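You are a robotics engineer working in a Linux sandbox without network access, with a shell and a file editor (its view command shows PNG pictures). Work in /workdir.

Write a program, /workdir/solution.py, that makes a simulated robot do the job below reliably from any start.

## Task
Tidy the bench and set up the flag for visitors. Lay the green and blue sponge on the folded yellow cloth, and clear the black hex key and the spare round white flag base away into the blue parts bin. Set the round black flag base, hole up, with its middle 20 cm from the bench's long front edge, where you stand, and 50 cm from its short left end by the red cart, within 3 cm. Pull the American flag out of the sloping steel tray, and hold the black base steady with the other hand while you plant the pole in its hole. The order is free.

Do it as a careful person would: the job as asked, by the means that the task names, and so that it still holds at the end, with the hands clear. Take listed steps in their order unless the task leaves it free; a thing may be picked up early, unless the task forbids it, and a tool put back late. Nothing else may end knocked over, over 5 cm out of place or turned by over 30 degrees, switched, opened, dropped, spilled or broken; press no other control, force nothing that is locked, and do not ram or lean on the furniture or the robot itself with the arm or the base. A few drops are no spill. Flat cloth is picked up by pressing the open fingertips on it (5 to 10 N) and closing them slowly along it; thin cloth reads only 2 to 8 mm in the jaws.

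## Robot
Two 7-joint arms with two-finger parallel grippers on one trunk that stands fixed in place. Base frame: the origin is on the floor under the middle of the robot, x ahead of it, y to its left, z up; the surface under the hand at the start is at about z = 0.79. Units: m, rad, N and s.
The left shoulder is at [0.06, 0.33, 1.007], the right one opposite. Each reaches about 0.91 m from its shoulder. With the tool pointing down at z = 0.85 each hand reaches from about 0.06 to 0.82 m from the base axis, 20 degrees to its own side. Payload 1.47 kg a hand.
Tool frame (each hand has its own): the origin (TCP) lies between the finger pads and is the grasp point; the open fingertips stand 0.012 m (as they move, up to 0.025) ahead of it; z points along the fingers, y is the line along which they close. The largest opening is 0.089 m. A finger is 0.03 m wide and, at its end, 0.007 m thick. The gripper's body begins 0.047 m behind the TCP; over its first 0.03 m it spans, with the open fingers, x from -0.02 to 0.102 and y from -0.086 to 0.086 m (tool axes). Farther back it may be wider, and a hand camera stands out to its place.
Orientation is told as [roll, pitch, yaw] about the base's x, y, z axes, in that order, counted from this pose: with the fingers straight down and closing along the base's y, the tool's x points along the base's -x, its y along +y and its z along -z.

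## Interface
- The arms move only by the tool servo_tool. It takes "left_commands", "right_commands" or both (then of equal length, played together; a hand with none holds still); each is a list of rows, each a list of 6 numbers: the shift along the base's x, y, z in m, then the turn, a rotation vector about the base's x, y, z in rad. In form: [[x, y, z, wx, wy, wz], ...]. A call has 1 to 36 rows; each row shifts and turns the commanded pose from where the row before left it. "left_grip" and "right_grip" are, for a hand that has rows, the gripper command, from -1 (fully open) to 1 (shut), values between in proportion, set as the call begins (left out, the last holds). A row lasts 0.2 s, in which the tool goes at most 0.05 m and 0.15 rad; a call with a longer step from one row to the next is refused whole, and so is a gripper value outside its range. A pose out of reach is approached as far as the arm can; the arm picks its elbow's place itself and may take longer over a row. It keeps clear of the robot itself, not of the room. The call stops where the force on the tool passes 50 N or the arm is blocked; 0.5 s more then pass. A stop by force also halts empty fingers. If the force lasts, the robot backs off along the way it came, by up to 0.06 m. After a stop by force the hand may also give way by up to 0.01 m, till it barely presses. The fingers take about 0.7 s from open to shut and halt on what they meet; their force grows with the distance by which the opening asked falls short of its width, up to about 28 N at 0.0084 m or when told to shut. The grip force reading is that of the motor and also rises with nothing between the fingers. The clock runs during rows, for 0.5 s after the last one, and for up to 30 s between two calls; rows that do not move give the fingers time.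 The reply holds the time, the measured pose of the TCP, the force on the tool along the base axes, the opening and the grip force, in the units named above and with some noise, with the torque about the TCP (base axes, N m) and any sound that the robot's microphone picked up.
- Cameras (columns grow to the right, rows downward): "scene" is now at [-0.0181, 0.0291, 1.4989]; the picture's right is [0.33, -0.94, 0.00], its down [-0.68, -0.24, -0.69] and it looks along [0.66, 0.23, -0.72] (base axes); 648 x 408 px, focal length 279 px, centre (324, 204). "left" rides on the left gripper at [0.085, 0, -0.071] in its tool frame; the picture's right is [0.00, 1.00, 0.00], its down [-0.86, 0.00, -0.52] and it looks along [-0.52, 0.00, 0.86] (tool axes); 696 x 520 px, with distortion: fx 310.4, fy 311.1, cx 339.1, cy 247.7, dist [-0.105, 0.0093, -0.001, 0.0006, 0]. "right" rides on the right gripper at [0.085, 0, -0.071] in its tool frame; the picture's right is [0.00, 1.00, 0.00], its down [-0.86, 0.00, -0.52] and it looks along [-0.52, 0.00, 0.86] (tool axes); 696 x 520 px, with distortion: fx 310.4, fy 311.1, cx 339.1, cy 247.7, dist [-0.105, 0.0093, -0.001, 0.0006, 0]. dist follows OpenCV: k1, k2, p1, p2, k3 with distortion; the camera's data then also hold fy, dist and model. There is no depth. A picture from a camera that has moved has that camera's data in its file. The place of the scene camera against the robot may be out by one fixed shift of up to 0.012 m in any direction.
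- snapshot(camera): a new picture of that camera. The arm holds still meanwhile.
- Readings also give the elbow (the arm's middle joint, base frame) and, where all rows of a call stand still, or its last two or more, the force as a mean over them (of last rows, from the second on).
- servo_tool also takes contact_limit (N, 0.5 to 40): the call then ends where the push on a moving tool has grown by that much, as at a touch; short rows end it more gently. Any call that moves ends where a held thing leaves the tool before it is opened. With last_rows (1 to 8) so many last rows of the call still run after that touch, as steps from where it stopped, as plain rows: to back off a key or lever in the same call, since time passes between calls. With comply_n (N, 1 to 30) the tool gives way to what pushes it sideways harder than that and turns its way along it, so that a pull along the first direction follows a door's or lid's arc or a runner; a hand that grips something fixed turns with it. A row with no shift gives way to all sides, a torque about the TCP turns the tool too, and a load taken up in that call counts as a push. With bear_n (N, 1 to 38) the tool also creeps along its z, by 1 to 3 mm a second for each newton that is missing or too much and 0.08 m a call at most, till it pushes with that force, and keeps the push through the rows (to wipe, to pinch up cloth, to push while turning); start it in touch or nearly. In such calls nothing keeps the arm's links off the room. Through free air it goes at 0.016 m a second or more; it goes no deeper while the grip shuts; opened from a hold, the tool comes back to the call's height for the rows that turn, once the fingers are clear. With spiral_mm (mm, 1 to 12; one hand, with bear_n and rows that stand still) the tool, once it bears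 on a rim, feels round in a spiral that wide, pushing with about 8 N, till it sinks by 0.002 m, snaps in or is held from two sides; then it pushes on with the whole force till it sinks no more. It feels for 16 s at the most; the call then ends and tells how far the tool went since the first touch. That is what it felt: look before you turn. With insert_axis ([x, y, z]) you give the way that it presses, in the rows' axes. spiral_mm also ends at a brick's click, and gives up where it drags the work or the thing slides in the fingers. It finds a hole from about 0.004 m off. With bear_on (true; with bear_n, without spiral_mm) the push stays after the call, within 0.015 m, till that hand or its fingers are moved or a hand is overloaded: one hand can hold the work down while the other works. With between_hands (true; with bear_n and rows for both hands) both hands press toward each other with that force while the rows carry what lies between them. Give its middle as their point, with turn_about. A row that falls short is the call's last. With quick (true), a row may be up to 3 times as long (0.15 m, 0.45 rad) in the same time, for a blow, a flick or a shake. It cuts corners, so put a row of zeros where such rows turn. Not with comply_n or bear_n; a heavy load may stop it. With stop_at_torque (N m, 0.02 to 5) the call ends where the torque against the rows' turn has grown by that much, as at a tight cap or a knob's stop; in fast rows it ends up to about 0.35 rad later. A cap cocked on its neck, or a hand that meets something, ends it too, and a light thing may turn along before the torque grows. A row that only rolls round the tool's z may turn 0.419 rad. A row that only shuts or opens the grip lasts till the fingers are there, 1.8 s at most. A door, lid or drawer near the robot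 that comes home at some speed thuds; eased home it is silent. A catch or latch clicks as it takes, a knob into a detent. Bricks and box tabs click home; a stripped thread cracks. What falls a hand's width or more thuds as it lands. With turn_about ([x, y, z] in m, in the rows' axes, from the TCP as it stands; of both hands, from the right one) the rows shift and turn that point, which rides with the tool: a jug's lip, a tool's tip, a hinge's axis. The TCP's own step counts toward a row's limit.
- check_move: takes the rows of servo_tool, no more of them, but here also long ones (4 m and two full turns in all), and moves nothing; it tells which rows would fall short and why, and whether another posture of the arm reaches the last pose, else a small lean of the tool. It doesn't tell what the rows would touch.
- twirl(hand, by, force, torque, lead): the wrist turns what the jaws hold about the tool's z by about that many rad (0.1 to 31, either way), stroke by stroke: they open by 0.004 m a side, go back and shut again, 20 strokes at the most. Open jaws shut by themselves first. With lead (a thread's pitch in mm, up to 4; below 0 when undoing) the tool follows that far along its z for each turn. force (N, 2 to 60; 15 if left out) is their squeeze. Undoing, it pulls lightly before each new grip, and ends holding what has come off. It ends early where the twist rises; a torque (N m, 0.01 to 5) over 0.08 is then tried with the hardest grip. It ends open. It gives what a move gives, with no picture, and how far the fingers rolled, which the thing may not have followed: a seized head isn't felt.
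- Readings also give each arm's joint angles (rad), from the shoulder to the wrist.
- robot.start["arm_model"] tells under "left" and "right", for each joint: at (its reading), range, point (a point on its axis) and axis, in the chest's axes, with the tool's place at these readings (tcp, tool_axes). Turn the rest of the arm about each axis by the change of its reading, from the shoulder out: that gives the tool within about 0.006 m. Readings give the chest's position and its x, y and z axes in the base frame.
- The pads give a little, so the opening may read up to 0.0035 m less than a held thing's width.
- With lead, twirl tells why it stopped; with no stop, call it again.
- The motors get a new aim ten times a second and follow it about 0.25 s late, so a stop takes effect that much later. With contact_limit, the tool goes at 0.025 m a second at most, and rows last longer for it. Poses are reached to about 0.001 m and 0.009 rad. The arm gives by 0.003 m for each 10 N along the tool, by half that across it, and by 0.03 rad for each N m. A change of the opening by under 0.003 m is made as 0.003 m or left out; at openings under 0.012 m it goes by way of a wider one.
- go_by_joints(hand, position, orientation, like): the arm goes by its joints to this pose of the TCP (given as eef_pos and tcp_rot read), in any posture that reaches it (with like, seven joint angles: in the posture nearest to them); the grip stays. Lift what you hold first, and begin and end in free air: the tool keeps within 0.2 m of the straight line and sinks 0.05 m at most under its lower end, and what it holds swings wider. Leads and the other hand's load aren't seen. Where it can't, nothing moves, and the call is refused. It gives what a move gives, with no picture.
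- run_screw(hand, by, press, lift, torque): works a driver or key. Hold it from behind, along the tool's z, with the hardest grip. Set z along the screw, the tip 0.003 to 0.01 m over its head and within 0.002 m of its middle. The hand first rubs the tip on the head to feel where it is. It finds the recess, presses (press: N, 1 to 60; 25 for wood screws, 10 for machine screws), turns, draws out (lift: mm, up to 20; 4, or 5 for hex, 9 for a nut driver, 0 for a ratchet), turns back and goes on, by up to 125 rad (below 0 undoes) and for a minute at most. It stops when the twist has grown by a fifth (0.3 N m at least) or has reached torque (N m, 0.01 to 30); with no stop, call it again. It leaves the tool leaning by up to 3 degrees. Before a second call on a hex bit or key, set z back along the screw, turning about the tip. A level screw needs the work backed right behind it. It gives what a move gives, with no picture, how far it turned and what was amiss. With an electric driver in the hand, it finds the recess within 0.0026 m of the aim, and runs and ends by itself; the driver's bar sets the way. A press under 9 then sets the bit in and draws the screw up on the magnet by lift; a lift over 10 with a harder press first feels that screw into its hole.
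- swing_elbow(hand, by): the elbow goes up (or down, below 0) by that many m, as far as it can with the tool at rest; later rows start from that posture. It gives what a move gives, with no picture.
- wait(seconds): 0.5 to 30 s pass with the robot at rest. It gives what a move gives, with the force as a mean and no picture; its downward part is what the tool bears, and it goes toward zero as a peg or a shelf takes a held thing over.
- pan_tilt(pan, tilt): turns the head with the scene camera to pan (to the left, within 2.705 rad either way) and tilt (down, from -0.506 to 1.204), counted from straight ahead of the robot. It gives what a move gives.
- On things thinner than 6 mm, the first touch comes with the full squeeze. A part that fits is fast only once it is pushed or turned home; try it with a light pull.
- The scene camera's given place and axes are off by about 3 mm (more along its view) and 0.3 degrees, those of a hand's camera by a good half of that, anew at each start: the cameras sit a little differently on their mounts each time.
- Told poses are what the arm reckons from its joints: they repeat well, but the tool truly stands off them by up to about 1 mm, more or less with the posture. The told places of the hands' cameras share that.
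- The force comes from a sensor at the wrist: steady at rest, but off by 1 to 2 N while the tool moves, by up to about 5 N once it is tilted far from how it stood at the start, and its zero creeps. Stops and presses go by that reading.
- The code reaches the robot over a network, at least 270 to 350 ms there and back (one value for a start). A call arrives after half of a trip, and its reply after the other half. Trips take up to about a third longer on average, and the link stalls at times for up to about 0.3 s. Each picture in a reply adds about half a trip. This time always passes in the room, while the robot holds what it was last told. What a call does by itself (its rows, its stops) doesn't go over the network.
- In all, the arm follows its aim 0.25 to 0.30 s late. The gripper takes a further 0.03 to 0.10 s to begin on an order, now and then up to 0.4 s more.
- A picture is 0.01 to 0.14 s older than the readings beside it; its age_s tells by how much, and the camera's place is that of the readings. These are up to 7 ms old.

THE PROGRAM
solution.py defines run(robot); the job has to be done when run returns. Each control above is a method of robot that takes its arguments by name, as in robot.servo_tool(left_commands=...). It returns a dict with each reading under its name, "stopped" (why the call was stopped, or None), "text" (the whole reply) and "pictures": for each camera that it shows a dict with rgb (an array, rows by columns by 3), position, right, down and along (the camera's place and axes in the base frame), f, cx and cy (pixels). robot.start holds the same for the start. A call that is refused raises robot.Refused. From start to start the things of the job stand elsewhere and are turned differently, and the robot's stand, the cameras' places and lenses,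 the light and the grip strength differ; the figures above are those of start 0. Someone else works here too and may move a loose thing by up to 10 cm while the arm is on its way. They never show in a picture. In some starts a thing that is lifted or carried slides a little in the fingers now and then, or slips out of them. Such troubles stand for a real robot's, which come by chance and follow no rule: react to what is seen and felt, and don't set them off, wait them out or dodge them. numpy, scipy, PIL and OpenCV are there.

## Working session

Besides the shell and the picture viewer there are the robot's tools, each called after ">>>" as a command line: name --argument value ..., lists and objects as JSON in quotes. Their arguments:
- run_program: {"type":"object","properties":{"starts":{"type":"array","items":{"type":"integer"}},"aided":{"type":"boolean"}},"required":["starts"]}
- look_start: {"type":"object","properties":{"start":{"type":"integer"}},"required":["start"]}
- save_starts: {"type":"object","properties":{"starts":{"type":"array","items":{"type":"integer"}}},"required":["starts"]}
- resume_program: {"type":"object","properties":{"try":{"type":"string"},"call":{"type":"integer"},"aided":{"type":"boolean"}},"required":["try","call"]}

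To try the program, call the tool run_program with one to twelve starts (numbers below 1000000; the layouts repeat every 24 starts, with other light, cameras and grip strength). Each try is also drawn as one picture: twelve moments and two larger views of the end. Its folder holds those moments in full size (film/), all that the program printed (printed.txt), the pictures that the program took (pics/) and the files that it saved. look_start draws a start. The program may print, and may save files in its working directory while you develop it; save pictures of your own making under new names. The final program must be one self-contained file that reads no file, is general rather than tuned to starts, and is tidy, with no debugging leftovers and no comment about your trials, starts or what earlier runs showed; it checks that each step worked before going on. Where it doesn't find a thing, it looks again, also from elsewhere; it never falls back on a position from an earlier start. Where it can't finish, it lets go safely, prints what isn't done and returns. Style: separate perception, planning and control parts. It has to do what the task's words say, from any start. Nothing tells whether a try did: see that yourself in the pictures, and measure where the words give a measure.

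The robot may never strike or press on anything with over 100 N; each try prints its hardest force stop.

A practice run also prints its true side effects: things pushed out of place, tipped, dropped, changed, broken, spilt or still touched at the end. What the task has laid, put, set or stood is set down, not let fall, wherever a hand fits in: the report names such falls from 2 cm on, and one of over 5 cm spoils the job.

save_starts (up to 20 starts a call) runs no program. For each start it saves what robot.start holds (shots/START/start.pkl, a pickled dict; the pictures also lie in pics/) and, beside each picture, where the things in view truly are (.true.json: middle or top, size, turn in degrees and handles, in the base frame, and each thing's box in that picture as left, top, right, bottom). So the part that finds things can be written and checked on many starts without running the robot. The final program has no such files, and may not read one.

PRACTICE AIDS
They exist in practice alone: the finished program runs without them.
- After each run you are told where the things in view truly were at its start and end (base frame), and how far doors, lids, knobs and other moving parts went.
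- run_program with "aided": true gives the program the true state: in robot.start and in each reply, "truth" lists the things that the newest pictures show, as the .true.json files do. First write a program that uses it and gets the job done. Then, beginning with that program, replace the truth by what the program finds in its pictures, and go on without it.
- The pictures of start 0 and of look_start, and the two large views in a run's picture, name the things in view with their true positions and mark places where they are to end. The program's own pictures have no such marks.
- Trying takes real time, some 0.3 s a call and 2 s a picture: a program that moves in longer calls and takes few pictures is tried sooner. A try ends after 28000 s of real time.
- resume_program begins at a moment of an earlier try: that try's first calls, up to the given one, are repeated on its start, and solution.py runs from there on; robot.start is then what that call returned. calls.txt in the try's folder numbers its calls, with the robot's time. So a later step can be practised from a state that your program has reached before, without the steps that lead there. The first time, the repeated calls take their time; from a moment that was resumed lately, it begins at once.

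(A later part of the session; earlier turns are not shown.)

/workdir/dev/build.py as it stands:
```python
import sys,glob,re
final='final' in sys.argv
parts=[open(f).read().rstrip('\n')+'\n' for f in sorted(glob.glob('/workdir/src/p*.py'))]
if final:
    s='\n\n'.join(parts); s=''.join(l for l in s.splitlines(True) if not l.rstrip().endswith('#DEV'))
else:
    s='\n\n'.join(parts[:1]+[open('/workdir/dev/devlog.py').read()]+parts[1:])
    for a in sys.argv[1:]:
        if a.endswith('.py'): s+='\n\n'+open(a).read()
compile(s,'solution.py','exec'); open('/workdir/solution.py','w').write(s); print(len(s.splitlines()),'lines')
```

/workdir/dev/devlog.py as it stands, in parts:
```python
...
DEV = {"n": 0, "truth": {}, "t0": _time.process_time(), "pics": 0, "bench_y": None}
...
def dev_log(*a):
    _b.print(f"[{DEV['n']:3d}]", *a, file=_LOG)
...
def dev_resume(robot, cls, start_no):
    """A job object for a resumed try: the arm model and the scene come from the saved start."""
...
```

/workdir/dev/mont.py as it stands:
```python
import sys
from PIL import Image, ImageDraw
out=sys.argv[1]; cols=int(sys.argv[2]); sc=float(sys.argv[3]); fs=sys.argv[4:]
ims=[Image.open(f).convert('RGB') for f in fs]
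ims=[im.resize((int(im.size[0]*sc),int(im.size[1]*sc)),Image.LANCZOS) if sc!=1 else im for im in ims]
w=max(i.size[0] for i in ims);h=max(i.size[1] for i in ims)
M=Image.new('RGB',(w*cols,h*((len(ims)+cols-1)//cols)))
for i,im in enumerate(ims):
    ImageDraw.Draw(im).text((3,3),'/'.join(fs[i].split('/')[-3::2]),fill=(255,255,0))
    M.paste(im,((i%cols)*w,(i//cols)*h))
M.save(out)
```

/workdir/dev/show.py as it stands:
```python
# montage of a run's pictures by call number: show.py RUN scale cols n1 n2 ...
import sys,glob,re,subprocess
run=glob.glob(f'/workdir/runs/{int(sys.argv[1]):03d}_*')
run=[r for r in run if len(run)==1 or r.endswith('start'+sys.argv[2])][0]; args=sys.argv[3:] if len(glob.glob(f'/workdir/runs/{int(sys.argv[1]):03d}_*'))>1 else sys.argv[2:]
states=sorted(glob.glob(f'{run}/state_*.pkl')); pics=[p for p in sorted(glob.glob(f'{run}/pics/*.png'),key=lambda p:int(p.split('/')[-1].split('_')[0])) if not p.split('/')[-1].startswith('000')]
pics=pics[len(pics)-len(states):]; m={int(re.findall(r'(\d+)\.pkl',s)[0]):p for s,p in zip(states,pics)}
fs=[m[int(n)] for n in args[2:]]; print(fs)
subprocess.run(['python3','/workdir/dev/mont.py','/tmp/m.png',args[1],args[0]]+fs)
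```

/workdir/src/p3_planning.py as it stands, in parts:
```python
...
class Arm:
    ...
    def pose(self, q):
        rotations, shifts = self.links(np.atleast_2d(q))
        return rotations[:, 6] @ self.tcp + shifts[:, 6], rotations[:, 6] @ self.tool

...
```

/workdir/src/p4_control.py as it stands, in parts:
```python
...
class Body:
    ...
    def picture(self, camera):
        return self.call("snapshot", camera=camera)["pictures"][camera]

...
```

>>> run_program --starts '[8,9,3,11,4,10]' --aided true

```text
start 8: the program ran to its end; ended at 357 s after 141 calls; force stops 0; side effects: none; picture: runs/022_start8/film.png
truly, at the start (base frame, m): sponge middle [0.772, -0.124, 0.806]; folded cleaning cloth middle [0.381, 0.254, 0.8], turned 37.0 degrees; flag desk stand middle [0.64, -0.162, 0.806], turned -66.0 degrees; demo bench top [0.69, -0.26, 0.79], turned -90.0 degrees; small american flag middle [0.778, 0.182, 1.081], turned 124.0 degrees; black stand's hole top [0.64, -0.162, 0.797], turned -66.0 degrees; flag desk stand middle [0.639, 0.269, 0.806], turned 9.0 degrees; parts bin middle [0.376, -0.089, 0.822], turned 8.0 degrees; hex key middle [0.718, 0.137, 0.792], turned 162.0 degrees; bolt middle [0.361, -0.091, 0.803], turned 98.0 degrees; nut middle [0.4, -0.106, 0.798], turned 98.0 degrees; washer middle [0.394, -0.061, 0.795], turned 98.0 degrees
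truly, at the end (base frame, m): sponge middle [0.38, 0.255, 0.826]; folded cleaning cloth middle [0.381, 0.254, 0.8], turned 37.0 degrees; flag desk stand middle [0.51, -0.071, 0.806], turned -72.0 degrees; demo bench top [0.69, -0.26, 0.79], turned -90.0 degrees; small american flag middle [0.514, -0.067, 0.937], turned 120.0 degrees; black stand's hole top [0.51, -0.071, 0.797], turned -72.0 degrees; flag desk stand middle [0.38, -0.092, 0.822], turned -66.0 degrees; parts bin middle [0.376, -0.089, 0.822], turned 8.0 degrees; hex key middle [0.363, -0.094, 0.796], turned 97.0 degrees
truly, parts that move: kitchen scale tare button slides from 0 (shut) to 2 (open) mm: -0 at the start, -0 to -0 on the way, -0 at the end; button slides from 0 (shut) to 2 (open) mm: -0 at the start, -0 to -0 on the way, -0 at the end; turntable plate turns from 0 (shut) to 360 (open) degrees: 0 at the start, 0 to 0 on the way, 0 at the end
The bench is tidy and the flag stands.

start 9: the program ran to its end; ended at 336 s after 124 calls; force stops 0; side effects: none; picture: runs/022_start9/film.png
truly, at the start (base frame, m): sponge middle [0.783, 0.025, 0.806]; folded cleaning cloth middle [0.533, 0.395, 0.8], turned -147.0 degrees; flag desk stand middle [0.613, -0.084, 0.806], turned -87.0 degrees; demo bench top [0.64, -0.21, 0.79], turned -90.0 degrees; small american flag middle [0.728, 0.232, 1.081], turned 124.0 degrees; black stand's hole top [0.613, -0.084, 0.797], turned -87.0 degrees; flag desk stand middle [0.58, 0.252, 0.806], turned -90.0 degrees; parts bin middle [0.354, -0.173, 0.822], turned -63.0 degrees; hex key middle [0.37, 0.24, 0.792], turned 73.0 degrees; bolt middle [0.347, -0.16, 0.803], turned 27.0 degrees; washer middle [0.386, -0.181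, 0.795], turned 27.0 degrees; nut middle [0.346, -0.202, 0.798], turned 27.0 degrees
truly, at the end (base frame, m): sponge middle [0.536, 0.392, 0.826]; folded cleaning cloth middle [0.536, 0.395, 0.8], turned -149.0 degrees; flag desk stand middle [0.462, -0.018, 0.806], turned -86.0 degrees; demo bench top [0.64, -0.21, 0.79], turned -90.0 degrees; small american flag middle [0.467, -0.014, 0.937], turned 118.0 degrees; black stand's hole top [0.462, -0.018, 0.797], turned -86.0 degrees; flag desk stand middle [0.359, -0.176, 0.821], turned 163.0 degrees; parts bin middle [0.354, -0.173, 0.822], turned -63.0 degrees; hex key middle [0.345, -0.16, 0.796], turned 26.0 degrees; small checkered flag middle [0.584, -0.827, 0.937], turned 90.0 degrees; flag cloth middle [0.626, -0.808, 0.968], its own corners [[0.585, -0.823, 0.949], [0.659, -0.785, 0.889], [0.666, -0.873, 0.94], [0.588, -0.82, 1.05]], 37% lying open
truly, parts that move: kitchen scale tare button slides from 0 (shut) to 2 (open) mm: -0 at the start, -0 to -0 on the way, -0 at the end
The bench is tidy and the flag stands.

start 3: the program ran to its end; ended at 504 s after 214 calls; force stops 0; side effects: flag is still touched; flag cloth is still touched; hex key was let fall 3 cm into its place; picture: runs/022_start3/film.png
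truly, at the start (base frame, m): sponge middle [0.727, 0.075, 0.806]; folded cleaning cloth middle [0.376, 0.312, 0.8], turned 99.0 degrees; flag desk stand middle [0.659, -0.134, 0.806], turned -98.0 degrees; demo bench top [0.69, -0.26, 0.79], turned -90.0 degrees; small american flag middle [0.778, 0.182, 1.081], turned 124.0 degrees; black stand's hole top [0.659, -0.134, 0.797], turned -98.0 degrees; flag desk stand middle [0.634, 0.204, 0.806], turned 108.0 degrees; parts bin middle [0.381, -0.134, 0.822], turned -100.0 degrees; hex key middle [0.446, 0.13, 0.792], turned 1.0 degrees; bolt middle [0.384, -0.119, 0.803], turned -10.0 degrees; nut middle [0.357, -0.152, 0.798], turned -10.0 degrees; washer middle [0.402, -0.16, 0.795], turned -10.0 degrees
truly, at the end (base frame, m): sponge middle [0.372, 0.327, 0.826]; folded cleaning cloth middle [0.377, 0.318, 0.8], turned 99.0 degrees; flag desk stand middle [0.517, -0.071, 0.806], turned -58.0 degrees; demo bench top [0.69, -0.26, 0.79], turned -90.0 degrees; small american flag middle [0.328, 0.567, 1.158], turned -56.0 degrees; black stand's hole top [0.517, -0.071, 0.797], turned -58.0 degrees; flag desk stand middle [0.374, -0.147, 0.821], turned 108.0 degrees; parts bin middle [0.38, -0.136, 0.822], turned -100.0 degrees; hex key middle [0.377, -0.13, 0.797], turned -11.0 degrees; flag cloth middle [0.319, 0.516, 1.114], its own corners [[0.32, 0.557, 1.16], [0.398, 0.534, 1.075], [0.31, 0.52, 1.027], [0.244, 0.493, 1.149]], 28% lying open
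truly, parts that move: kitchen scale tare button slides from 0 (shut) to 2 (open) mm: -0 at the start, -0 to -0 on the way, -0 at the end; button slides from 0 (shut) to 2 (open) mm: -0 at the start, -0 to -0 on the way, -0 at the end
With the hex key: the right hand lost what it held.
With the hex key: the right hand lost what it held.
solution.py:821: RuntimeWarning: invalid value encountered in scalar divide
  dev_log("base line", round((slopes.shape[1] - 1 + shift) / 2 * sheet.step - 0.055, 4), "peak", round(peak / np.median(likeness), 2))  #DEV
With the flag: the pole was not seen in the hand.
With the flag: the pole was not seen in the hand.
With the flag: the pole was not seen in the hand.
With the flag: the pole was not seen in the hand.
With the flag: the pole was not seen in the hand.
With the flag: the pole was not seen in the hand.
Not done: planting the flag (too many tries failed).

start 11: the program ran to its end; ended at 390 s after 163 calls; force stops 0; side effects: none; picture: runs/022_start11/film.png
truly, at the start (base frame, m): sponge middle [0.572, -0.157, 0.806]; folded cleaning cloth middle [0.4, 0.344, 0.8], turned 58.0 degrees; flag desk stand middle [0.562, 0.082, 0.806], turned 74.0 degrees; demo bench top [0.64, -0.21, 0.79], turned -90.0 degrees; small american flag middle [0.728, 0.232, 1.081], turned 124.0 degrees; black stand's hole top [0.562, 0.082, 0.797], turned 74.0 degrees; flag desk stand middle [0.607, 0.329, 0.806], turned 49.0 degrees; parts bin middle [0.318, -0.091, 0.822], turned 37.0 degrees; hex key middle [0.662, 0.03, 0.792], turned -61.0 degrees; bolt middle [0.306, -0.1, 0.803], turned 127.0 degrees; nut middle [0.348, -0.094, 0.798], turned 127.0 degrees; washer middle [0.321, -0.058, 0.795], turned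 127.0 degrees
truly, at the end (base frame, m): sponge middle [0.396, 0.352, 0.826]; folded cleaning cloth middle [0.4, 0.344, 0.8], turned 58.0 degrees; flag desk stand middle [0.459, -0.016, 0.806], turned 17.0 degrees; demo bench top [0.64, -0.21, 0.79], turned -90.0 degrees; small american flag middle [0.462, -0.01, 0.937], turned 119.0 degrees; black stand's hole top [0.459, -0.016, 0.797], turned 17.0 degrees; flag desk stand middle [0.323, -0.096, 0.823], turned -65.0 degrees; parts bin middle [0.318, -0.091, 0.822], turned 37.0 degrees; hex key middle [0.33, -0.082, 0.796], turned -54.0 degrees; small checkered flag middle [0.584, -0.827, 0.937], turned 90.0 degrees; flag cloth middle [0.626, -0.808, 0.968], its own corners [[0.585, -0.823, 0.949], [0.659, -0.785, 0.889], [0.666, -0.873, 0.94], [0.588, -0.82, 1.05]], 37% lying open
truly, parts that move: kitchen scale tare button slides from 0 (shut) to 2 (open) mm: -0 at the start, -0 to -0 on the way, -0 at the end; button slides from 0 (shut) to 2 (open) mm: -0 at the start, -0 to -0 on the way, -0 at the end
With the black base: the left hand lost what it held.
With the black base: the left hand lost what it held.
The bench is tidy and the flag stands.

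start 4: the program ran to its end; ended at 332 s after 140 calls; force stops 0; side effects: none; picture: runs/022_start4/film.png
truly, at the start (base frame, m): sponge middle [0.759, 0.254, 0.806]; folded cleaning cloth middle [0.435, 0.469, 0.8], turned 15.0 degrees; flag desk stand middle [0.668, 0.124, 0.806], turned 108.0 degrees; demo bench top [0.74, -0.01, 0.79], turned -90.0 degrees; small american flag middle [0.828, 0.432, 1.081], turned 124.0 degrees; black stand's hole top [0.668, 0.124, 0.797], turned 108.0 degrees; flag desk stand middle [0.659, 0.533, 0.806], turned -128.0 degrees; parts bin middle [0.433, 0.309, 0.822], turned 91.0 degrees; hex key middle [0.628, 0.398, 0.792], turned 97.0 degrees
truly, at the end (base frame, m): sponge middle [0.435, 0.469, 0.826]; folded cleaning cloth middle [0.434, 0.47, 0.8], turned 15.0 degrees; flag desk stand middle [0.563, 0.18, 0.806], turned 107.0 degrees; demo bench top [0.74, -0.01, 0.79], turned -90.0 degrees; small american flag middle [0.567, 0.184, 0.937], turned 88.0 degrees; black stand's hole top [0.563, 0.18, 0.797], turned 107.0 degrees; flag desk stand middle [0.445, 0.31, 0.823], turned -119.0 degrees; parts bin middle [0.433, 0.309, 0.822], turned 91.0 degrees; small checkered flag middle [0.684, -0.627, 0.937], turned 90.0 degrees; flag cloth middle [0.726, -0.608, 0.968], its own corners [[0.685, -0.623, 0.949], [0.759, -0.585, 0.889], [0.766, -0.673, 0.94], [0.688, -0.62, 1.05]], 37% lying open; washer middle [0.408, 0.33, 0.795], turned -179.0 degrees
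truly, parts that move: button slides from 0 (shut) to 2 (open) mm: -0 at the start, -0 to -0 on the way, -0 at the end; turntable plate turns from 0 (shut) to 360 (open) degrees: 0 at the start, 0 to 0 on the way, 0 at the end; kitchen scale tare button slides from 0 (shut) to 2 (open) mm: -0 at the start, -0 to -0 on the way, -0 at the end
With the hex key: the left hand lost what it held.
The bench is tidy and the flag stands.

start 10: the program ran to its end; ended at 369 s after 151 calls; force stops 0; side effects: hex key was let fall 3 cm into its place; picture: runs/022_start10/film.png
truly, at the start (base frame, m): sponge middle [0.811, 0.125, 0.806]; folded cleaning cloth middle [0.52, 0.355, 0.8], turned -28.0 degrees; flag desk stand middle [0.747, -0.161, 0.806], turned -82.0 degrees; demo bench top [0.79, -0.26, 0.79], turned -90.0 degrees; small american flag middle [0.878, 0.182, 1.081], turned 124.0 degrees; black stand's hole top [0.747, -0.161, 0.797], turned -82.0 degrees; flag desk stand middle [0.784, 0.282, 0.806], turned 85.0 degrees; parts bin middle [0.505, -0.05, 0.822], turned -4.0 degrees; hex key middle [0.637, 0.077, 0.792], turned -90.0 degrees; bolt middle [0.49, -0.049, 0.803], turned 86.0 degrees; nut middle [0.525, -0.072, 0.798], turned 86.0 degrees; washer middle [0.529, -0.027, 0.795], turned 86.0 degrees
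truly, at the end (base frame, m): sponge middle [0.52, 0.35, 0.826]; folded cleaning cloth middle [0.52, 0.355, 0.8], turned -28.0 degrees; flag desk stand middle [0.616, -0.072, 0.806], turned 24.0 degrees; demo bench top [0.79, -0.26, 0.79], turned -90.0 degrees; small american flag middle [0.618, -0.066, 0.937], turned 135.0 degrees; black stand's hole top [0.616, -0.072, 0.797], turned 24.0 degrees; flag desk stand middle [0.51, -0.055, 0.822], turned 97.0 degrees; parts bin middle [0.505, -0.05, 0.822], turned -4.0 degrees; hex key middle [0.522, -0.056, 0.796], turned -96.0 degrees
truly, parts that move: button slides from 0 (shut) to 2 (open) mm: -0 at the start, -0 to -0 on the way, -0 at the end; kitchen scale tare button slides from 0 (shut) to 2 (open) mm: -0 at the start, -0 to -0 on the way, -0 at the end
With the black base: the right hand lost what it held.
The bench is tidy and the flag stands.
```

```bash
cd /workdir; python3 dev/sum.py 22; grep -hE "route|arrived" runs/022_start{9,3,10}/log.txt | cut -c1-150
```

```text
===== 3
[  2]sponge/r 3.22; [ 11]sponge low/r 0.21; dn 0.0055; [ 21]rate cloth 0.7230897; [ 21]key/r 0.12; 
  !![ 31]    servo r  p [0.4507 0.STOP stopped in row 4 (right hand): the held thing left the tool; the commanded pose is now the measured one
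; 
  !![ 31] PRINT With the hex key: the right hand lost what it held.
; [ 35]key/r 0.14; 
  !![ 45]    servo r  p [0.4477 0.STOP stopped in row 4 (right hand): the held thing left the tool; the commanded pose is now the measured one
; 
  !![ 45] PRINT With the hex key: the right hand lost what it held.
; [ 49]key/l 0.48; [ 61]key low/l 2.94; dn -0.0069; [ 71]no key; [ 71]black/r 0.0; [ 81]black low/r 0.11; dn 0.0001; [ 89]white/l 0.28; [ 98]white low/l 1.02; dn 0.0128; [108]ERR white -2.8 10.4; [113]pole/l 0.19; [119]steady/r 0.17; [119]plant/l 1.88; [119]refused; [120]refused; [126]no black; [134]ERR black -10.5 10.6; taps 1 depth 13; [145]ERR black 5.6 -7.5; 
  !![153] PRINT With the flag: the pole was not seen in the hand.
; [153]steady/r 0.17; [153]plant/l 2.81; 
  !![164] PRINT With the flag: the pole was not seen in the hand.
; [164]steady/r 0.17; [164]plant/l 1.48; 
  !![175] PRINT With the flag: the pole was not seen in the hand.
; [175]steady/r 0.17; [175]plant/l 1.48; 
  !![186] PRINT With the flag: the pole was not seen in the hand.
; [186]steady/r 0.17; [186]plant/l 1.48; 
  !![197] PRINT With the flag: the pole was not seen in the hand.
; [197]steady/r 0.17; [197]plant/l 1.48; 
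  !![208] PRINT With the flag: the pole was not seen in the hand.
; 
  !![212] PRINT Not done: planting the flag (too many tries failed).

===== 4
[  0]no scale; [  0]ERR sponge 2.3 10.8; [  0]no key; [  5]no key; [  9]sponge/l 0.81; [ 18]sponge low/l 0.27; dn 0.0053; [ 28]key/l 0.03; [ 38]key low/l 3.07; 
  !![ 39]    servo l  p [0.5698 0.STOP stopped in row 16 (left hand): the held thing left the tool; the commanded pose is now the measured one
; 
  !![ 39] PRINT With the hex key: the left hand lost what it held.
; [ 43]key/l 1.26; [ 53]key low/l 2.88; dn 0.004; [ 62]black/l 0.0; [ 68]rate black 0.7042989; [ 70]black low/l 0.12; dn -0.0001; [ 78]white/l 0.01; [ 85]rate white 0.7; [ 87]white low/l 0.97; dn 0.0108; [103]pole/l 0.19; [109]steady/r 0.22; [109]plant/l 0.88; taps 1 depth 18; 
  !![140] PRINT The bench is tidy and the flag stands.

===== 8
[  0]no key; [  4]no key; [  7]sponge/r 0.91; [ 18]sponge low/r 0.21; dn 0.0058; [ 29]key/l 1.55; [ 37]rate key -0.10410700; [ 39]key/r 0.53; [ 51]key low/r 3.07; dn -0.0057; [ 61]black/r 0.0; [ 69]black low/r 0.08; dn 0.0; [ 77]white/l 0.29; [ 86]white low/l 0.97; dn 0.0088; [101]pole/l 0.19; [107]steady/r 0.18; [107]plant/l 1.16; [107]refused; [108]refused; taps 1 depth 23; 
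  !![139] PRINT The bench is tidy and the flag stands.

===== 9
[  2]sponge/l 2.77; [ 11]sponge low/l 0.32; dn 0.0099; [ 21]key/r 0.09; [ 33]key low/r 3.06; dn -0.0058; [ 43]no key; [ 43]black/r 0.0; [ 51]black low/r 0.09; dn -0.0002; [ 59]white/l 0.28; [ 69]white low/l 0.96; dn 0.0092; [ 86]pole/l 0.19; [ 92]steady/r 0.6; [ 92]plant/l 1.03; [ 92]refused; taps 1 depth 25; 
  !![123] PRINT The bench is tidy and the flag stands.

===== 10
[  2]sponge/l 1.59; [ 11]sponge low/l 0.27; dn 0.0075; [ 21]key/l 0.03; [ 33]key/l 0.02; [ 43]key low/l 2.99; dn -0.0052; [ 52]black/r 0.31; [ 60]rate black 0.7297647; [ 62]black low/r 0.28; 
  !![ 63]    servo r  p [ 0.7051 -STOP stopped in row 9 (right hand): the held thing left the tool; the commanded pose is now the measured one
; 
  !![ 63] PRINT With the black base: the right hand lost what it held.
; [ 67]black/r 0.3; [ 75]black low/r 0.2; dn 0.0004; [ 83]white/l 0.45; [ 90]rate white 0.7458557; [ 92]white low/l 1.03; dn 0.0063; [107]pole/l 0.19; [113]steady/r 0.18; [113]plant/l 1.35; [114]refused; taps 2 depth 24; 
  !![150] PRINT The bench is tidy and the flag stands.

===== 11
[  2]sponge/l 2.3; [ 11]sponge low/l 0.26; dn 0.0061; [ 22]key/r 0.36; [ 34]key low/r 3.12; dn -0.0052; [ 44]black/l 0.0; [ 54]black low/l 0.21; 
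  !![ 55]    servo l  p [0.5361 0.STOP stopped in row 7 (left hand): the held thing left the tool; the commanded pose is now the measured one
; 
  !![ 55] PRINT With the black base: the left hand lost what it held.
; [ 59]black/l 0.0; [ 65]rate black 0.5807462; [ 67]black low/l 0.21; 
  !![ 68]    servo l  p [0.518  0.STOP stopped in row 8 (left hand): the held thing left the tool; the commanded pose is now the measured one
; 
  !![ 68] PRINT With the black base: the left hand lost what it held.
; [ 72]black/l 0.01; [ 78]rate black 0.5587878; [ 80]black low/l 0.21; dn -0.0001; [ 88]white/l 0.57; [ 95]rate white 0.6433909; [ 97]white low/l 1.02; dn 0.0086; [113]pole/l 0.19; [119]steady/r 0.19; [119]plant/l 0.98; [119]refused; taps 5 depth 24; 
  !![162] PRINT The bench is tidy and the flag stands.

[ 11] route [3 3 3 3 3 3 3 3 3 3 3 3 3 3 3 3 3 3 3 3 3 3 3 5 5 5 5 5 5 5]
[ 11] route ends at [ 1.19  0.51 -1.24  2.14  0.08  0.82  0.66]
[ 13] arrived at [ 1.2   0.53 -1.26  2.14  0.12  0.82  0.65]
[ 33] route [3 3 3 3 3 3 3 3 3 3 3 3 3 3 3 3 3 3 3 3 3 5 6 7 9 9 9 9]
[ 33] route ends at [ 0.23 -0.37  0.25  2.59  0.12  0.92 -0.07]
[ 35] arrived at [ 0.26 -0.37  0.23  2.59  0.1   0.92 -0.07]
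[ 51] route [3 3 3 3 3 3 3 3 3 3 3]
[ 51] route ends at [ 0.58  0.27  0.08  2.04 -0.04  0.84  0.16]
[ 52] arrived at [ 0.57  0.27  0.09  2.04 -0.04  0.84  0.17]
[ 69] route [3 3 3 3 3 3 3 3 3 3 3 3 3 3 3 3 3 3 3 3 3 3 3 3 3 3 5 6 7 9 9 9 9]
[ 69] route ends at [ 0.7   0.65  0.49  1.31 -0.23  1.45  0.34]
[ 71] arrived at [ 0.7   0.65  0.47  1.31 -0.22  1.45  0.33]
[ 11] route [3 3 3 3 3 3 3 3 3 3 3 3 3 3 3 3 3 3 3 5 5 5 5 5 5 5 5 5 5]
[ 11] route ends at [0.78 0.84 0.37 1.2  0.14 0.99 0.98]
[ 13] arrived at [0.79 0.85 0.36 1.18 0.14 1.01 0.99]
[ 61] route [3 3 3 3 3 3 3 3 3 3 5 6 7 9 9 9 9 9]
[ 61] route ends at [0.74 0.67 0.19 1.27 0.14 1.51 0.7 ]
[ 63] arrived at [0.74 0.66 0.2  1.28 0.13 1.5  0.7 ]
[ 81] route [3 3 3 3 3 3 3 3 3 3 3]
[ 81] route ends at [ 0.41  0.31  0.12  1.98 -0.05  0.86 -0.05]
[ 82] arrived at [ 0.4   0.3   0.13  1.98 -0.05  0.86 -0.05]
[ 98] route [3 3 3 3 3 3 3 3 3 3 3 3 3 3 3 3 3 3 3 3 3 5 6 7 9 9 9 9 9]
[ 98] route ends at [ 0.83  0.55  0.23  1.41 -0.16  1.41 -0.14]
[100] arrived at [ 0.82  0.55  0.26  1.42 -0.17  1.4  -0.13]
[ 11] route [3 3 3 3 3 3 3 3 3 3 3 3 3 3 3 3 5 5 5 5 5 5 5 5 5]
[ 11] route ends at [ 0.65  0.27 -0.5   2.06 -0.43  1.09 -0.68]
[ 13] arrived at [ 0.64  0.26 -0.49  2.07 -0.44  1.09 -0.68]
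[ 43] route [3 3 3 3 3 5 6 7 9 9 9 9 9]
[ 43] route ends at [ 0.65  0.47  0.09  1.59 -0.04  1.08 -0.9 ]
[ 44] arrived at [ 0.63  0.48  0.11  1.59 -0.06  1.08 -0.9 ]
[ 62] route [3 3 3 3 3 3 3 3 3 3 3 3 3 3]
[ 62] route ends at [ 0.15  0.69  0.32  1.41 -0.01  1.17  1.11]
[ 75] route [3 3 3 3 3 3 3 3 3 3 3]
[ 75] route ends at [0.22 0.7  0.22 1.35 0.03 1.22 0.91]
[ 76] arrived at [0.23 0.7  0.21 1.36 0.03 1.22 0.92]
[ 92] route [3 3 3 3 3 3 3 3 3 3 3 3 3 3 3 3 3 3 3 3 3 5 6 7 9 9 9 9 9]
[ 92] route ends at [ 0.62  0.36  0.17  1.75 -0.29  0.93 -2.01]
[ 94] arrived at [ 0.64  0.36  0.15  1.74 -0.28  0.94 -2.01]
```

```bash
cd /workdir; grep -n "PLAN pole" runs/022_start3/log.txt; awk '/PLAN steady/{f=1} f' runs/022_start3/log.txt | cut -c1-210 | head -70
```

```text
180:[113] PLAN pole left  cost 0.19 [0.7696 0.1777 1.0511] z [ 0.72 -0.35 -0.6 ] x [-0.65 -0.02 -0.76] back [-0.0588  0.029   0.0246] q [ 0.42  0.15 -0.24  1.91  0.98  0.29  2.36]
[119] PLAN steady right  cost 0.17 [ 0.5157 -0.0689  0.837 ] z [-0.47  0.56 -0.68] x [ 0.44 -0.52 -0.73] back [ 0.0354 -0.0421  0.08  ] q [ 0.13  0.6  -0.    1.47  0.67  1.59  0.83]
[119] PLAN plant left  cost 1.88 [ 0.5064 -0.0648  0.9044] z [ 0.7  -0.25 -0.67] x [-0.63  0.23 -0.74] back [-0.0799  0.0291  0.085 ] q [ 0.36 -0.19  0.42  2.42 -1.14  0.29 -1.66]
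[119] REFUSED go_by_joints it found no way there; nothing moved
[120]    go_by l  p [0.5732 0.0487 1.054 ] w 0.0043 gf 17.6 F [-0.1  0.1  2.8] t 331.6 cpu 40  
[120] REFUSED go_by_joints it found no way there; nothing moved
[121]    go_by l  p [ 0.5015 -0.0031  1.0242] w 0.0043 gf 18.3 F [-0.1  0.3  2.9] t 334.4 cpu 40  
[122]    go_by l  p [ 0.4267 -0.035   0.9895] w 0.0043 gf 17.5 F [0.  0.1 2.8] t 337.2 cpu 40  
[123]    servo r {'right_grip': -0.03} p [ 0.3298 -0.5702  1.1568] w 0.0459 gf 0.1 F [-0.9  0.2 -0.4] t 339.1 cpu 40  
[124]    go_by r  p [ 0.5514 -0.1126  0.9875] w 0.0459 gf 0.1 F [-0.9 -0.3 -0.6] t 342.2 cpu 40  
[125]    go_by r  p [ 0.5505 -0.1109  0.9176] w 0.0459 gf 0.2 F [-0.9 -0.3 -0.8] t 344.2 cpu 40  
[126]    snap right
[126] seen black None
[126] rate black 0.8230495452880859
[127]    servo l  p [ 0.5069 -0.0651  0.9891] w 0.0043 gf 17.7 F [0.2 0.1 2.8] t 347.1 cpu 41  
[128]    snap left
[128] pole line rival 0.0101 0.0339 0.51 seen 0.066 off -0.0007 slope 0.015
[129]    snap right
[129] pole line rival 0.0017 0.0163 0.49 seen 0.033 off 0.0298 slope -0.357
[129] pole held [ 0.4572 -0.0465  0.9446] [ 0.6775 -0.2369  0.6964] centre [ 0.5514 -0.0794  1.0414] truth ([0.509, -0.066, 0.992], 47) [0.517, -0.067, 0.797]
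[130]    servo r {'contact_limit': 4} p [ 0.5158 -0.0688  0.8374] w 0.0459 gf 0.0 F [-0.8 -0.4 -0.7] t 354.0 cpu 41  
[131]    servo r {'right_grip': 1.0} p [ 0.5159 -0.0686  0.8377] w 0.0155 gf 20.4 F [-0.4 -0.2  0.7] t 356.1 cpu 41  
[132]    servo l  p [ 0.4265 -0.0357  0.9897] w 0.0043 gf 17.6 F [ 0.  -0.1  3. ] t 358.2 cpu 41  
[133]    snap left
[134]    snap right
[134] base line 0.0044 peak 1.92
[134] base line 0.0009 peak 1.78
[134] base line 0.0001 peak 2.16
[134] base line 0.0 peak 1.81
[134] seen black [ 0.5065 -0.0594  0.79  ] yaw 0 q 1.00 None err [-10.5  10.6] tyaw -59.0 tilt 1
[134] pole held [ 0.3392 -0.0039  0.9068] [ 0.6788 -0.2374  0.6949] centre [ 0.4335 -0.0369  1.0034] truth ([0.429, -0.037, 0.993], 47) [0.517, -0.07, 0.798]
[135]    servo l  p [ 0.5101 -0.0623  1.0069] w 0.0043 gf 18.1 F [0.1 0.4 4.3] t 362.6 cpu 41  
[136]    servo l {'contact_limit': 3} p [ 0.5115 -0.0622  0.9574] w 0.0043 gf 17.7 F [0.2 0.3 4.4] t 366.1 cpu 41  
[137]    snap left
[137] pole line rival 0.0009 0.0301 0.73 seen 0.041 off 0.0012 slope -0.012
[138]    snap right
[138] pole line rival 0.0 0.0328 0.7 seen 0.047 off -0.0011 slope -0.009
[138] pole held [ 0.5067 -0.0576  0.833 ] [ 0.0289 -0.0213  0.9994] centre [ 0.5108 -0.0606  0.9719] truth ([0.512, -0.062, 0.961], 1) [0.517, -0.07, 0.798]
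[139]    servo l  p [ 0.508  -0.0619  0.9541] w 0.0043 gf 17.3 F [0.5 0.5 4.3] t 368.9 cpu 41  
[140]    servo l {'contact_limit': 2} p [ 0.5082 -0.0611  0.934 ] w 0.0043 gf 17.5 F [0.1 1.1 4.5] t 373.8 cpu 41  
[140] tap [ -0.4853   0.4297 -12.5077]
[141]    servo l {'contact_limit': 5} p [ 0.5086 -0.0609  0.9337] w 0.0043 gf 18.0 F [0.  1.3 5.3] t 375.4 cpu 41 STOP stopped in row 4 (left hand): the force on the tool changed by as much as was asked; the co
[141] depth 0.012829131552819728 True
[142]    servo l  p [ 0.5083 -0.0609  0.9886] w 0.0043 gf 18.0 F [0.3 0.7 4.2] t 378.8 cpu 41  
[143]    servo l  p [ 0.4261 -0.0356  0.9888] w 0.0043 gf 17.5 F [-0.3  0.4  4. ] t 380.9 cpu 41  
[144]    snap left
[145]    snap right
[145] base line -0.006 peak nan
[145] base line -0.0 peak 1.84
[145] base line -0.006 peak nan
[145] base line -0.0001 peak 1.85
[145] seen black [ 0.5226 -0.0785  0.79  ] yaw 0 q 1.00 None err [ 5.6 -7.5] tyaw -59.0 tilt 0
[145] pole held [ 0.4243 -0.0348  0.8236] [0.0041 0.0065 1.    ] centre [ 0.4248 -0.0339  0.9626] truth ([0.426, -0.036, 0.993], 0) [0.517, -0.071, 0.798]
[146]    servo l  p [ 0.5247 -0.0806  1.0484] w 0.0043 gf 17.7 F [0.3 0.6 4.2] t 384.8 cpu 41  
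[147]    servo l {'contact_limit': 3} p [ 0.5234 -0.0812  0.9965] w 0.0043 gf 17.7 F [-0.3  0.5  4.5] t 388.3 cpu 41  
[148]    snap left
[148] pole line rival 0.0002 0.0003 0.7 seen 0.0 off 0.0038 slope -0.124
[149]    snap right
[149] pole line rival 0.0 0.0034 0.09 seen 0.037 off 0.0011 slope -0.062
[150]    servo l  p [ 0.5235 -0.081   0.9969] w 0.0043 gf 17.5 F [-0.3  0.5  4.3] t 390.4 cpu 41  
[151]    servo r {'right_grip': -0.03} p [ 0.516  -0.069   0.8377] w 0.0455 gf 0.1 F [-0.9 -0.5 -0.6] t 392.3 cpu 42  
[152]    servo r  p [ 0.5301 -0.0861  0.8493] w 0.0455 gf 0.0 F [-1.  -0.3 -0.5] t 394.4 cpu 42  
[153]    servo r  p [ 0.5513 -0.112   0.9173] w 0.0455 gf 0.0 F [-0.6 -0.4 -0.5] t 396.6 cpu 42  
[153] PRINT With the flag: the pole was not seen in the hand.
[153] PLAN steady right  cost 0.17 [ 0.5246 -0.0808  0.837 ] z [-0.47  0.56 -0.68] x [ 0.44 -0.52 -0.73] back [ 0.0354 -0.0421  0.08  ] q [0.1  0.63 0.   1.43 0.65 1.61 0.83]
[153] PLAN plant left  cost 2.81 [ 0.5244 -0.0799  0.9622] z [ 0.99 -0.    0.11] x [ 0.11  0.   -0.99] back [-0.085  0.     0.085] q [ 0.29  0.29  1.01  2.27 -2.03  1.64 -0.75]
[154]    go_by r  p [ 0.5575 -0.2533  1.1464] w 0.0455 gf 0.0 F [-1.2 -0.1 -0.6] t 400.7 cpu 44  
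[155]    go_by r  p [ 0.3289 -0.5704  1.1567] w 0.0455 gf 0.0 F [-0.6 -0.2 -0.1] t 402.7 cpu 44  
[156]    go_by l  p [ 0.4394 -0.0799  1.047 ] w 0.0043 gf 18.0 F [0.2 1.9 3.6] t 404.4 cpu 44  
[157]    servo r {'right_grip': -0.03} p [ 0.3298 -0.5705  1.1575] w 0.0455 gf 0.1 F [-0.6  0.1  0. ] t 406.1 cpu 44  
[158]    go_by r  p [ 0.5596 -0.1244  0.9874] w 0.0455 gf 0.0 F [-0.8 -0.2 -0.4] t 409.1 cpu 44  
```

```bash
cd /workdir; grep -E "^\[ ?(2[1-9]|3[0-1]|4[0-5]|5[5-9]|6[01]|10[89]|11[0-9])\]" runs/022_start3/log.txt | cut -c1-230; python3 dev/show.py 22 3 1 2 27 114 128 129
```

```text
[ 21]    snap right
[ 21] rate cloth 0.723089735581928
[ 21] seen sponge [0.3686 0.3274 0.808 ] yaw 177 q 0.94 (0.089, 0.06, 0.032) err [-3.4  0.4] tyaw None tilt None
[ 21] PLAN key right  cost 0.12 [0.4514 0.119  0.8159] z [ 0.  0. -1.] x [1.   0.02 0.  ] back [0.   0.   0.11] q [ 0.41  0.52  0.57  1.54 -0.3   1.17  1.01]
[ 22]    servo r {'right_grip': 0.42} p [0.3706 0.3033 0.9692] w 0.0257 gf 0.0 F [-0.4  0.1 -0.1] t 66.8 cpu 11  
[ 23]    go_by r  p [0.4513 0.1187 0.9261] w 0.0257 gf 0.1 F [-0.5  0.1  0.3] t 68.5 cpu 11  
[ 24]    snap right
[ 24] seen key [0.4429 0.1133 0.79  ] yaw 2 q 1.00 1 err [-2.4 -1.2] tyaw 1.0 tilt 0
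[ 25]    servo r  p [0.451  0.1144 0.9255] w 0.0257 gf 0.1 F [-0.5  0.3  0. ] t 70.3 cpu 11  
[ 26]    servo r {'contact_limit': 4} p [0.4512 0.1138 0.8202] w 0.0257 gf 0.1 F [-0.3  0.3  0.1] t 76.6 cpu 11  
[ 27]    snap right
[ 27] rate key 1.0
[ 28]    servo r {'contact_limit': 3} p [0.4513 0.1142 0.8142] w 0.0257 gf 0.6 F [-0.3  0.2  0.2] t 80.1 cpu 12 STOP stopped in row 10 (right hand): the force on the tool changed by as much as was asked; the commanded pose now lie
[ 29]    servo r  p [0.4514 0.1143 0.8142] w 0.0257 gf 0.2 F [-0.5 -0.2  2.2] t 81.2 cpu 12  
[ 30]    servo r {'right_grip': 1.0} p [0.4512 0.1138 0.8151] w 0.0053 gf 18.0 F [-0.4 -0.9  4.1] t 83.2 cpu 12  
[ 31]    servo r  p [0.4507 0.1133 0.8249] w 0.0 gf 16.2 F [-0.4  0.2  0.1] t 84.8 cpu 12 STOP stopped in row 4 (right hand): the held thing left the tool; the commanded pose is now the measured one 
[ 31] PRINT With the hex key: the right hand lost what it held.
[ 40]    servo r {'contact_limit': 4} p [0.4485 0.1103 0.8204] w 0.0261 gf 0.1 F [-0.6  0.1 -0.1] t 114.4 cpu 17  
[ 41]    snap right
[ 41] rate key 1.0
[ 42]    servo r {'contact_limit': 3} p [0.4484 0.1102 0.8145] w 0.0261 gf 0.1 F [-0.6  0.1  0.5] t 117.4 cpu 18 STOP stopped in row 8 (right hand): the force on the tool changed by as much as was asked; the commanded pose now lie
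[ 43]    servo r  p [0.4484 0.1103 0.8145] w 0.0261 gf 0.1 F [-0.9 -0.3  2.3] t 118.6 cpu 18  
[ 44]    servo r {'right_grip': 1.0} p [0.4489 0.1106 0.8152] w 0.0053 gf 18.5 F [-0.7 -0.9  4.1] t 120.4 cpu 18  
[ 45]    servo r  p [0.4477 0.1104 0.8252] w 0.0 gf 16.0 F [-0.7  0.2 -0.2] t 122.0 cpu 18 STOP stopped in row 4 (right hand): the held thing left the tool; the commanded pose is now the measured one 
[ 45] PRINT With the hex key: the right hand lost what it held.
[ 55]    servo l  p [0.4529 0.1094 0.9295] w 0.0257 gf 0.0 F [ 0.6 -0.2 -1.3] t 148.5 cpu 24  
[ 56]    servo l {'contact_limit': 4} p [0.4531 0.1089 0.8248] w 0.0257 gf 0.1 F [ 0.8 -0.6 -1.3] t 155.7 cpu 24  
[ 57]    snap left
[ 57] rate key 1.0
[ 58]    servo l {'contact_limit': 3} p [0.4532 0.1092 0.8187] w 0.0257 gf 0.1 F [ 0.6 -0.7 -0.9] t 158.9 cpu 24 STOP stopped in row 9 (left hand): the force on the tool changed by as much as was asked; the commanded pose now lies
[ 59]    servo l  p [0.4532 0.1091 0.8186] w 0.0257 gf 0.2 F [-0.4 -0.1  1.4] t 160.0 cpu 24  
[ 60]    servo l {'left_grip': 1.0} p [0.4537 0.1085 0.8184] w 0.0059 gf 18.9 F [ 1.1 -0.8  0.5] t 162.3 cpu 24  
[ 61]    servo l  p [0.4535 0.1094 0.8296] w 0.0059 gf 19.2 F [ 0.4 -0.5 -2.1] t 164.0 cpu 24  
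[ 61] route [3 3 3 3 3 3 3 3 3 3 5 6 7 9 9 9 9 9]
[ 61] route ends at [0.74 0.67 0.19 1.27 0.14 1.51 0.7 ]
[ 61] PLAN key low left  cost 2.94 [ 0.3828 -0.1432  0.8584] z [-0.37  0.07 -0.93] x [ 0.91 -0.17 -0.38] back [0.   0.   0.12] q [0.86 0.65 0.01 1.09 0.24 1.71 0.68]
[108]    snap left
[108] rate bin 0.875203312139583
[108] seen white [ 0.3712 -0.1366  0.804 ] yaw 0 q 0.90 None err [-2.8 10.4] tyaw 108.0 tilt 13
[109]    servo l {'left_grip': 0.24} p [ 0.3742 -0.1389  0.9625] w 0.0343 gf 0.0 F [ 0.7  0.6 -0.6] t 292.7 cpu 38  
[110]    go_by l  p [0.6785 0.2858 1.1282] w 0.0343 gf 0.1 F [ 0.1 -1.   3.5] t 296.7 cpu 38  
[111]    snap left
[111] pole line rival 0.0125 0.0637 0.53 seen 0.12 off -0.0173 slope -0.006
[112]    go_by l  p [0.6375 0.1977 1.1279] w 0.0343 gf 0.1 F [0.2 0.4 3.4] t 304.1 cpu 38  
[113]    snap left
[113] pole line rival 0.016 0.0787 0.66 seen 0.12 off -0.0124 slope -0.008
[113] pole in tray [0.7774 0.1486 0.9477] [0.0011 0.2514 0.9679] centre [0.7775 0.1836 1.0822] truth ([0.778, 0.182, 1.081], 15) [0.517, -0.067, 0.797]
[113] PLAN pole left  cost 0.19 [0.7696 0.1777 1.0511] z [ 0.72 -0.35 -0.6 ] x [-0.65 -0.02 -0.76] back [-0.0588  0.029   0.0246] q [ 0.42  0.15 -0.24  1.91  0.98  0.29  2.36]
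[114]    go_by l  p [0.7109 0.207  1.0759] w 0.0343 gf 0.1 F [ 0.1 -0.3  3.5] t 311.5 cpu 39  
[115]    snap left
[115] pole line rival 0.0058 0.0678 0.68 seen 0.1 off 0.0005 slope 0.005
[116]    servo l {'contact_limit': 3} p [0.7707 0.1779 1.0508] w 0.0343 gf 0.0 F [0.2 0.1 3.1] t 316.6 cpu 39  
[117]    servo l {'left_grip': 1.0} p [0.7702 0.1773 1.0512] w 0.005 gf 18.1 F [-0.4 -2.4  3.9] t 318.7 cpu 39  
[118]    servo l {'contact_limit': 12} p [0.7704 0.1938 1.1087] w 0.005 gf 18.1 F [ 0.1 -0.3  3.4] t 322.7 cpu 39  
[119]    servo l  p [0.6897 0.194  1.108 ] w 0.005 gf 17.9 F [ 0.3 -0.4  2.8] t 324.7 cpu 39  
[119] PLAN steady right  cost 0.17 [ 0.5157 -0.0689  0.837 ] z [-0.47  0.56 -0.68] x [ 0.44 -0.52 -0.73] back [ 0.0354 -0.0421  0.08  ] q [ 0.13  0.6  -0.    1.47  0.67  1.59  0.83]
[119] PLAN plant left  cost 1.88 [ 0.5064 -0.0648  0.9044] z [ 0.7  -0.25 -0.67] x [-0.63  0.23 -0.74] back [-0.0799  0.0291  0.085 ] q [ 0.36 -0.19  0.42  2.42 -1.14  0.29 -1.66]
[119] REFUSED go_by_joints it found no way there; nothing movedTraceback (most recent call last):
  File "/workdir/dev/show.py", line 7, in <module>
    fs=[m[int(n)] for n in args[2:]]; print(fs)
        ~^^^^^^^^
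KeyError: 114
```

```bash
cd /workdir; python3 dev/show.py 22 3 1 2 27 115 128 129; grep -E "^\[ ?12[0-9]\].*(go_by|servo)" runs/022_start3/log.txt | cut -c1-150
```

```text
['/workdir/runs/022_start3/pics/037_right.png', '/workdir/runs/022_start3/pics/146_left.png', '/workdir/runs/022_start3/pics/163_left.png', '/workdir/runs/022_start3/pics/164_right.png']
[120]    go_by l  p [0.5732 0.0487 1.054 ] w 0.0043 gf 17.6 F [-0.1  0.1  2.8] t 331.6 cpu 40  
[120] REFUSED go_by_joints it found no way there; nothing moved
[121]    go_by l  p [ 0.5015 -0.0031  1.0242] w 0.0043 gf 18.3 F [-0.1  0.3  2.9] t 334.4 cpu 40  
[122]    go_by l  p [ 0.4267 -0.035   0.9895] w 0.0043 gf 17.5 F [0.  0.1 2.8] t 337.2 cpu 40  
[123]    servo r {'right_grip': -0.03} p [ 0.3298 -0.5702  1.1568] w 0.0459 gf 0.1 F [-0.9  0.2 -0.4] t 339.1 cpu 40  
[124]    go_by r  p [ 0.5514 -0.1126  0.9875] w 0.0459 gf 0.1 F [-0.9 -0.3 -0.6] t 342.2 cpu 40  
[125]    go_by r  p [ 0.5505 -0.1109  0.9176] w 0.0459 gf 0.2 F [-0.9 -0.3 -0.8] t 344.2 cpu 40  
[127]    servo l  p [ 0.5069 -0.0651  0.9891] w 0.0043 gf 17.7 F [0.2 0.1 2.8] t 347.1 cpu 41  
```

View /tmp/m.png

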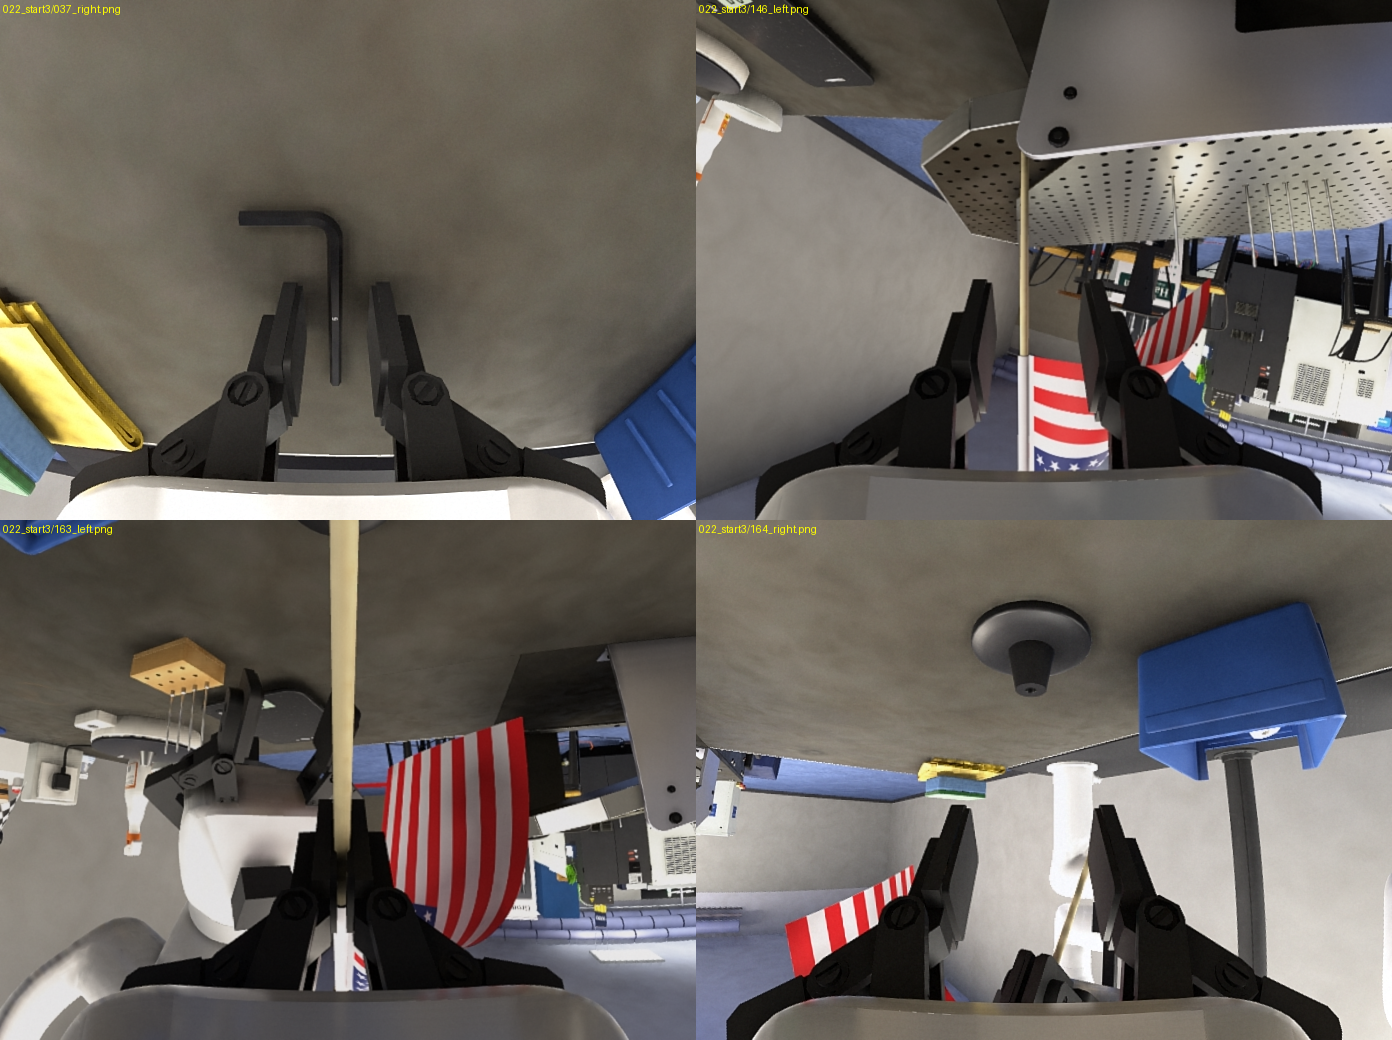

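```bash
cd /workdir; sed -n '112,126p' runs/022_start3/calls.txt | cut -c1-420; cat > dev/exp8.py <<'E'
def run(robot):
    job = dev_resume(robot, Job, 3)
    b = job.body
    def look():
        b.picture("left"); t = DEV["truth"].get("flag"); dev_log("flag", t, DEV["truth"].get("flag cloth"), b.pose("left")[0], b.pose("left")[1][:, 2])
    look(); b.picture("scene")
E
python3 dev/build.py dev/exp8.py
```

```text
112 304.1 s go_by_joints
113 304.4 s snapshot
114 311.5 s go_by_joints
115 311.9 s snapshot
116 316.6 s servo_tool
117 318.7 s servo_tool
118 322.7 s servo_tool
119 324.7 s servo_tool
120 331.6 s go_by_joints
121 334.4 s go_by_joints
122 337.2 s go_by_joints
123 339.1 s servo_tool
124 342.2 s go_by_joints
125 344.2 s go_by_joints
126 344.6 s snapshot
2166 lines
```

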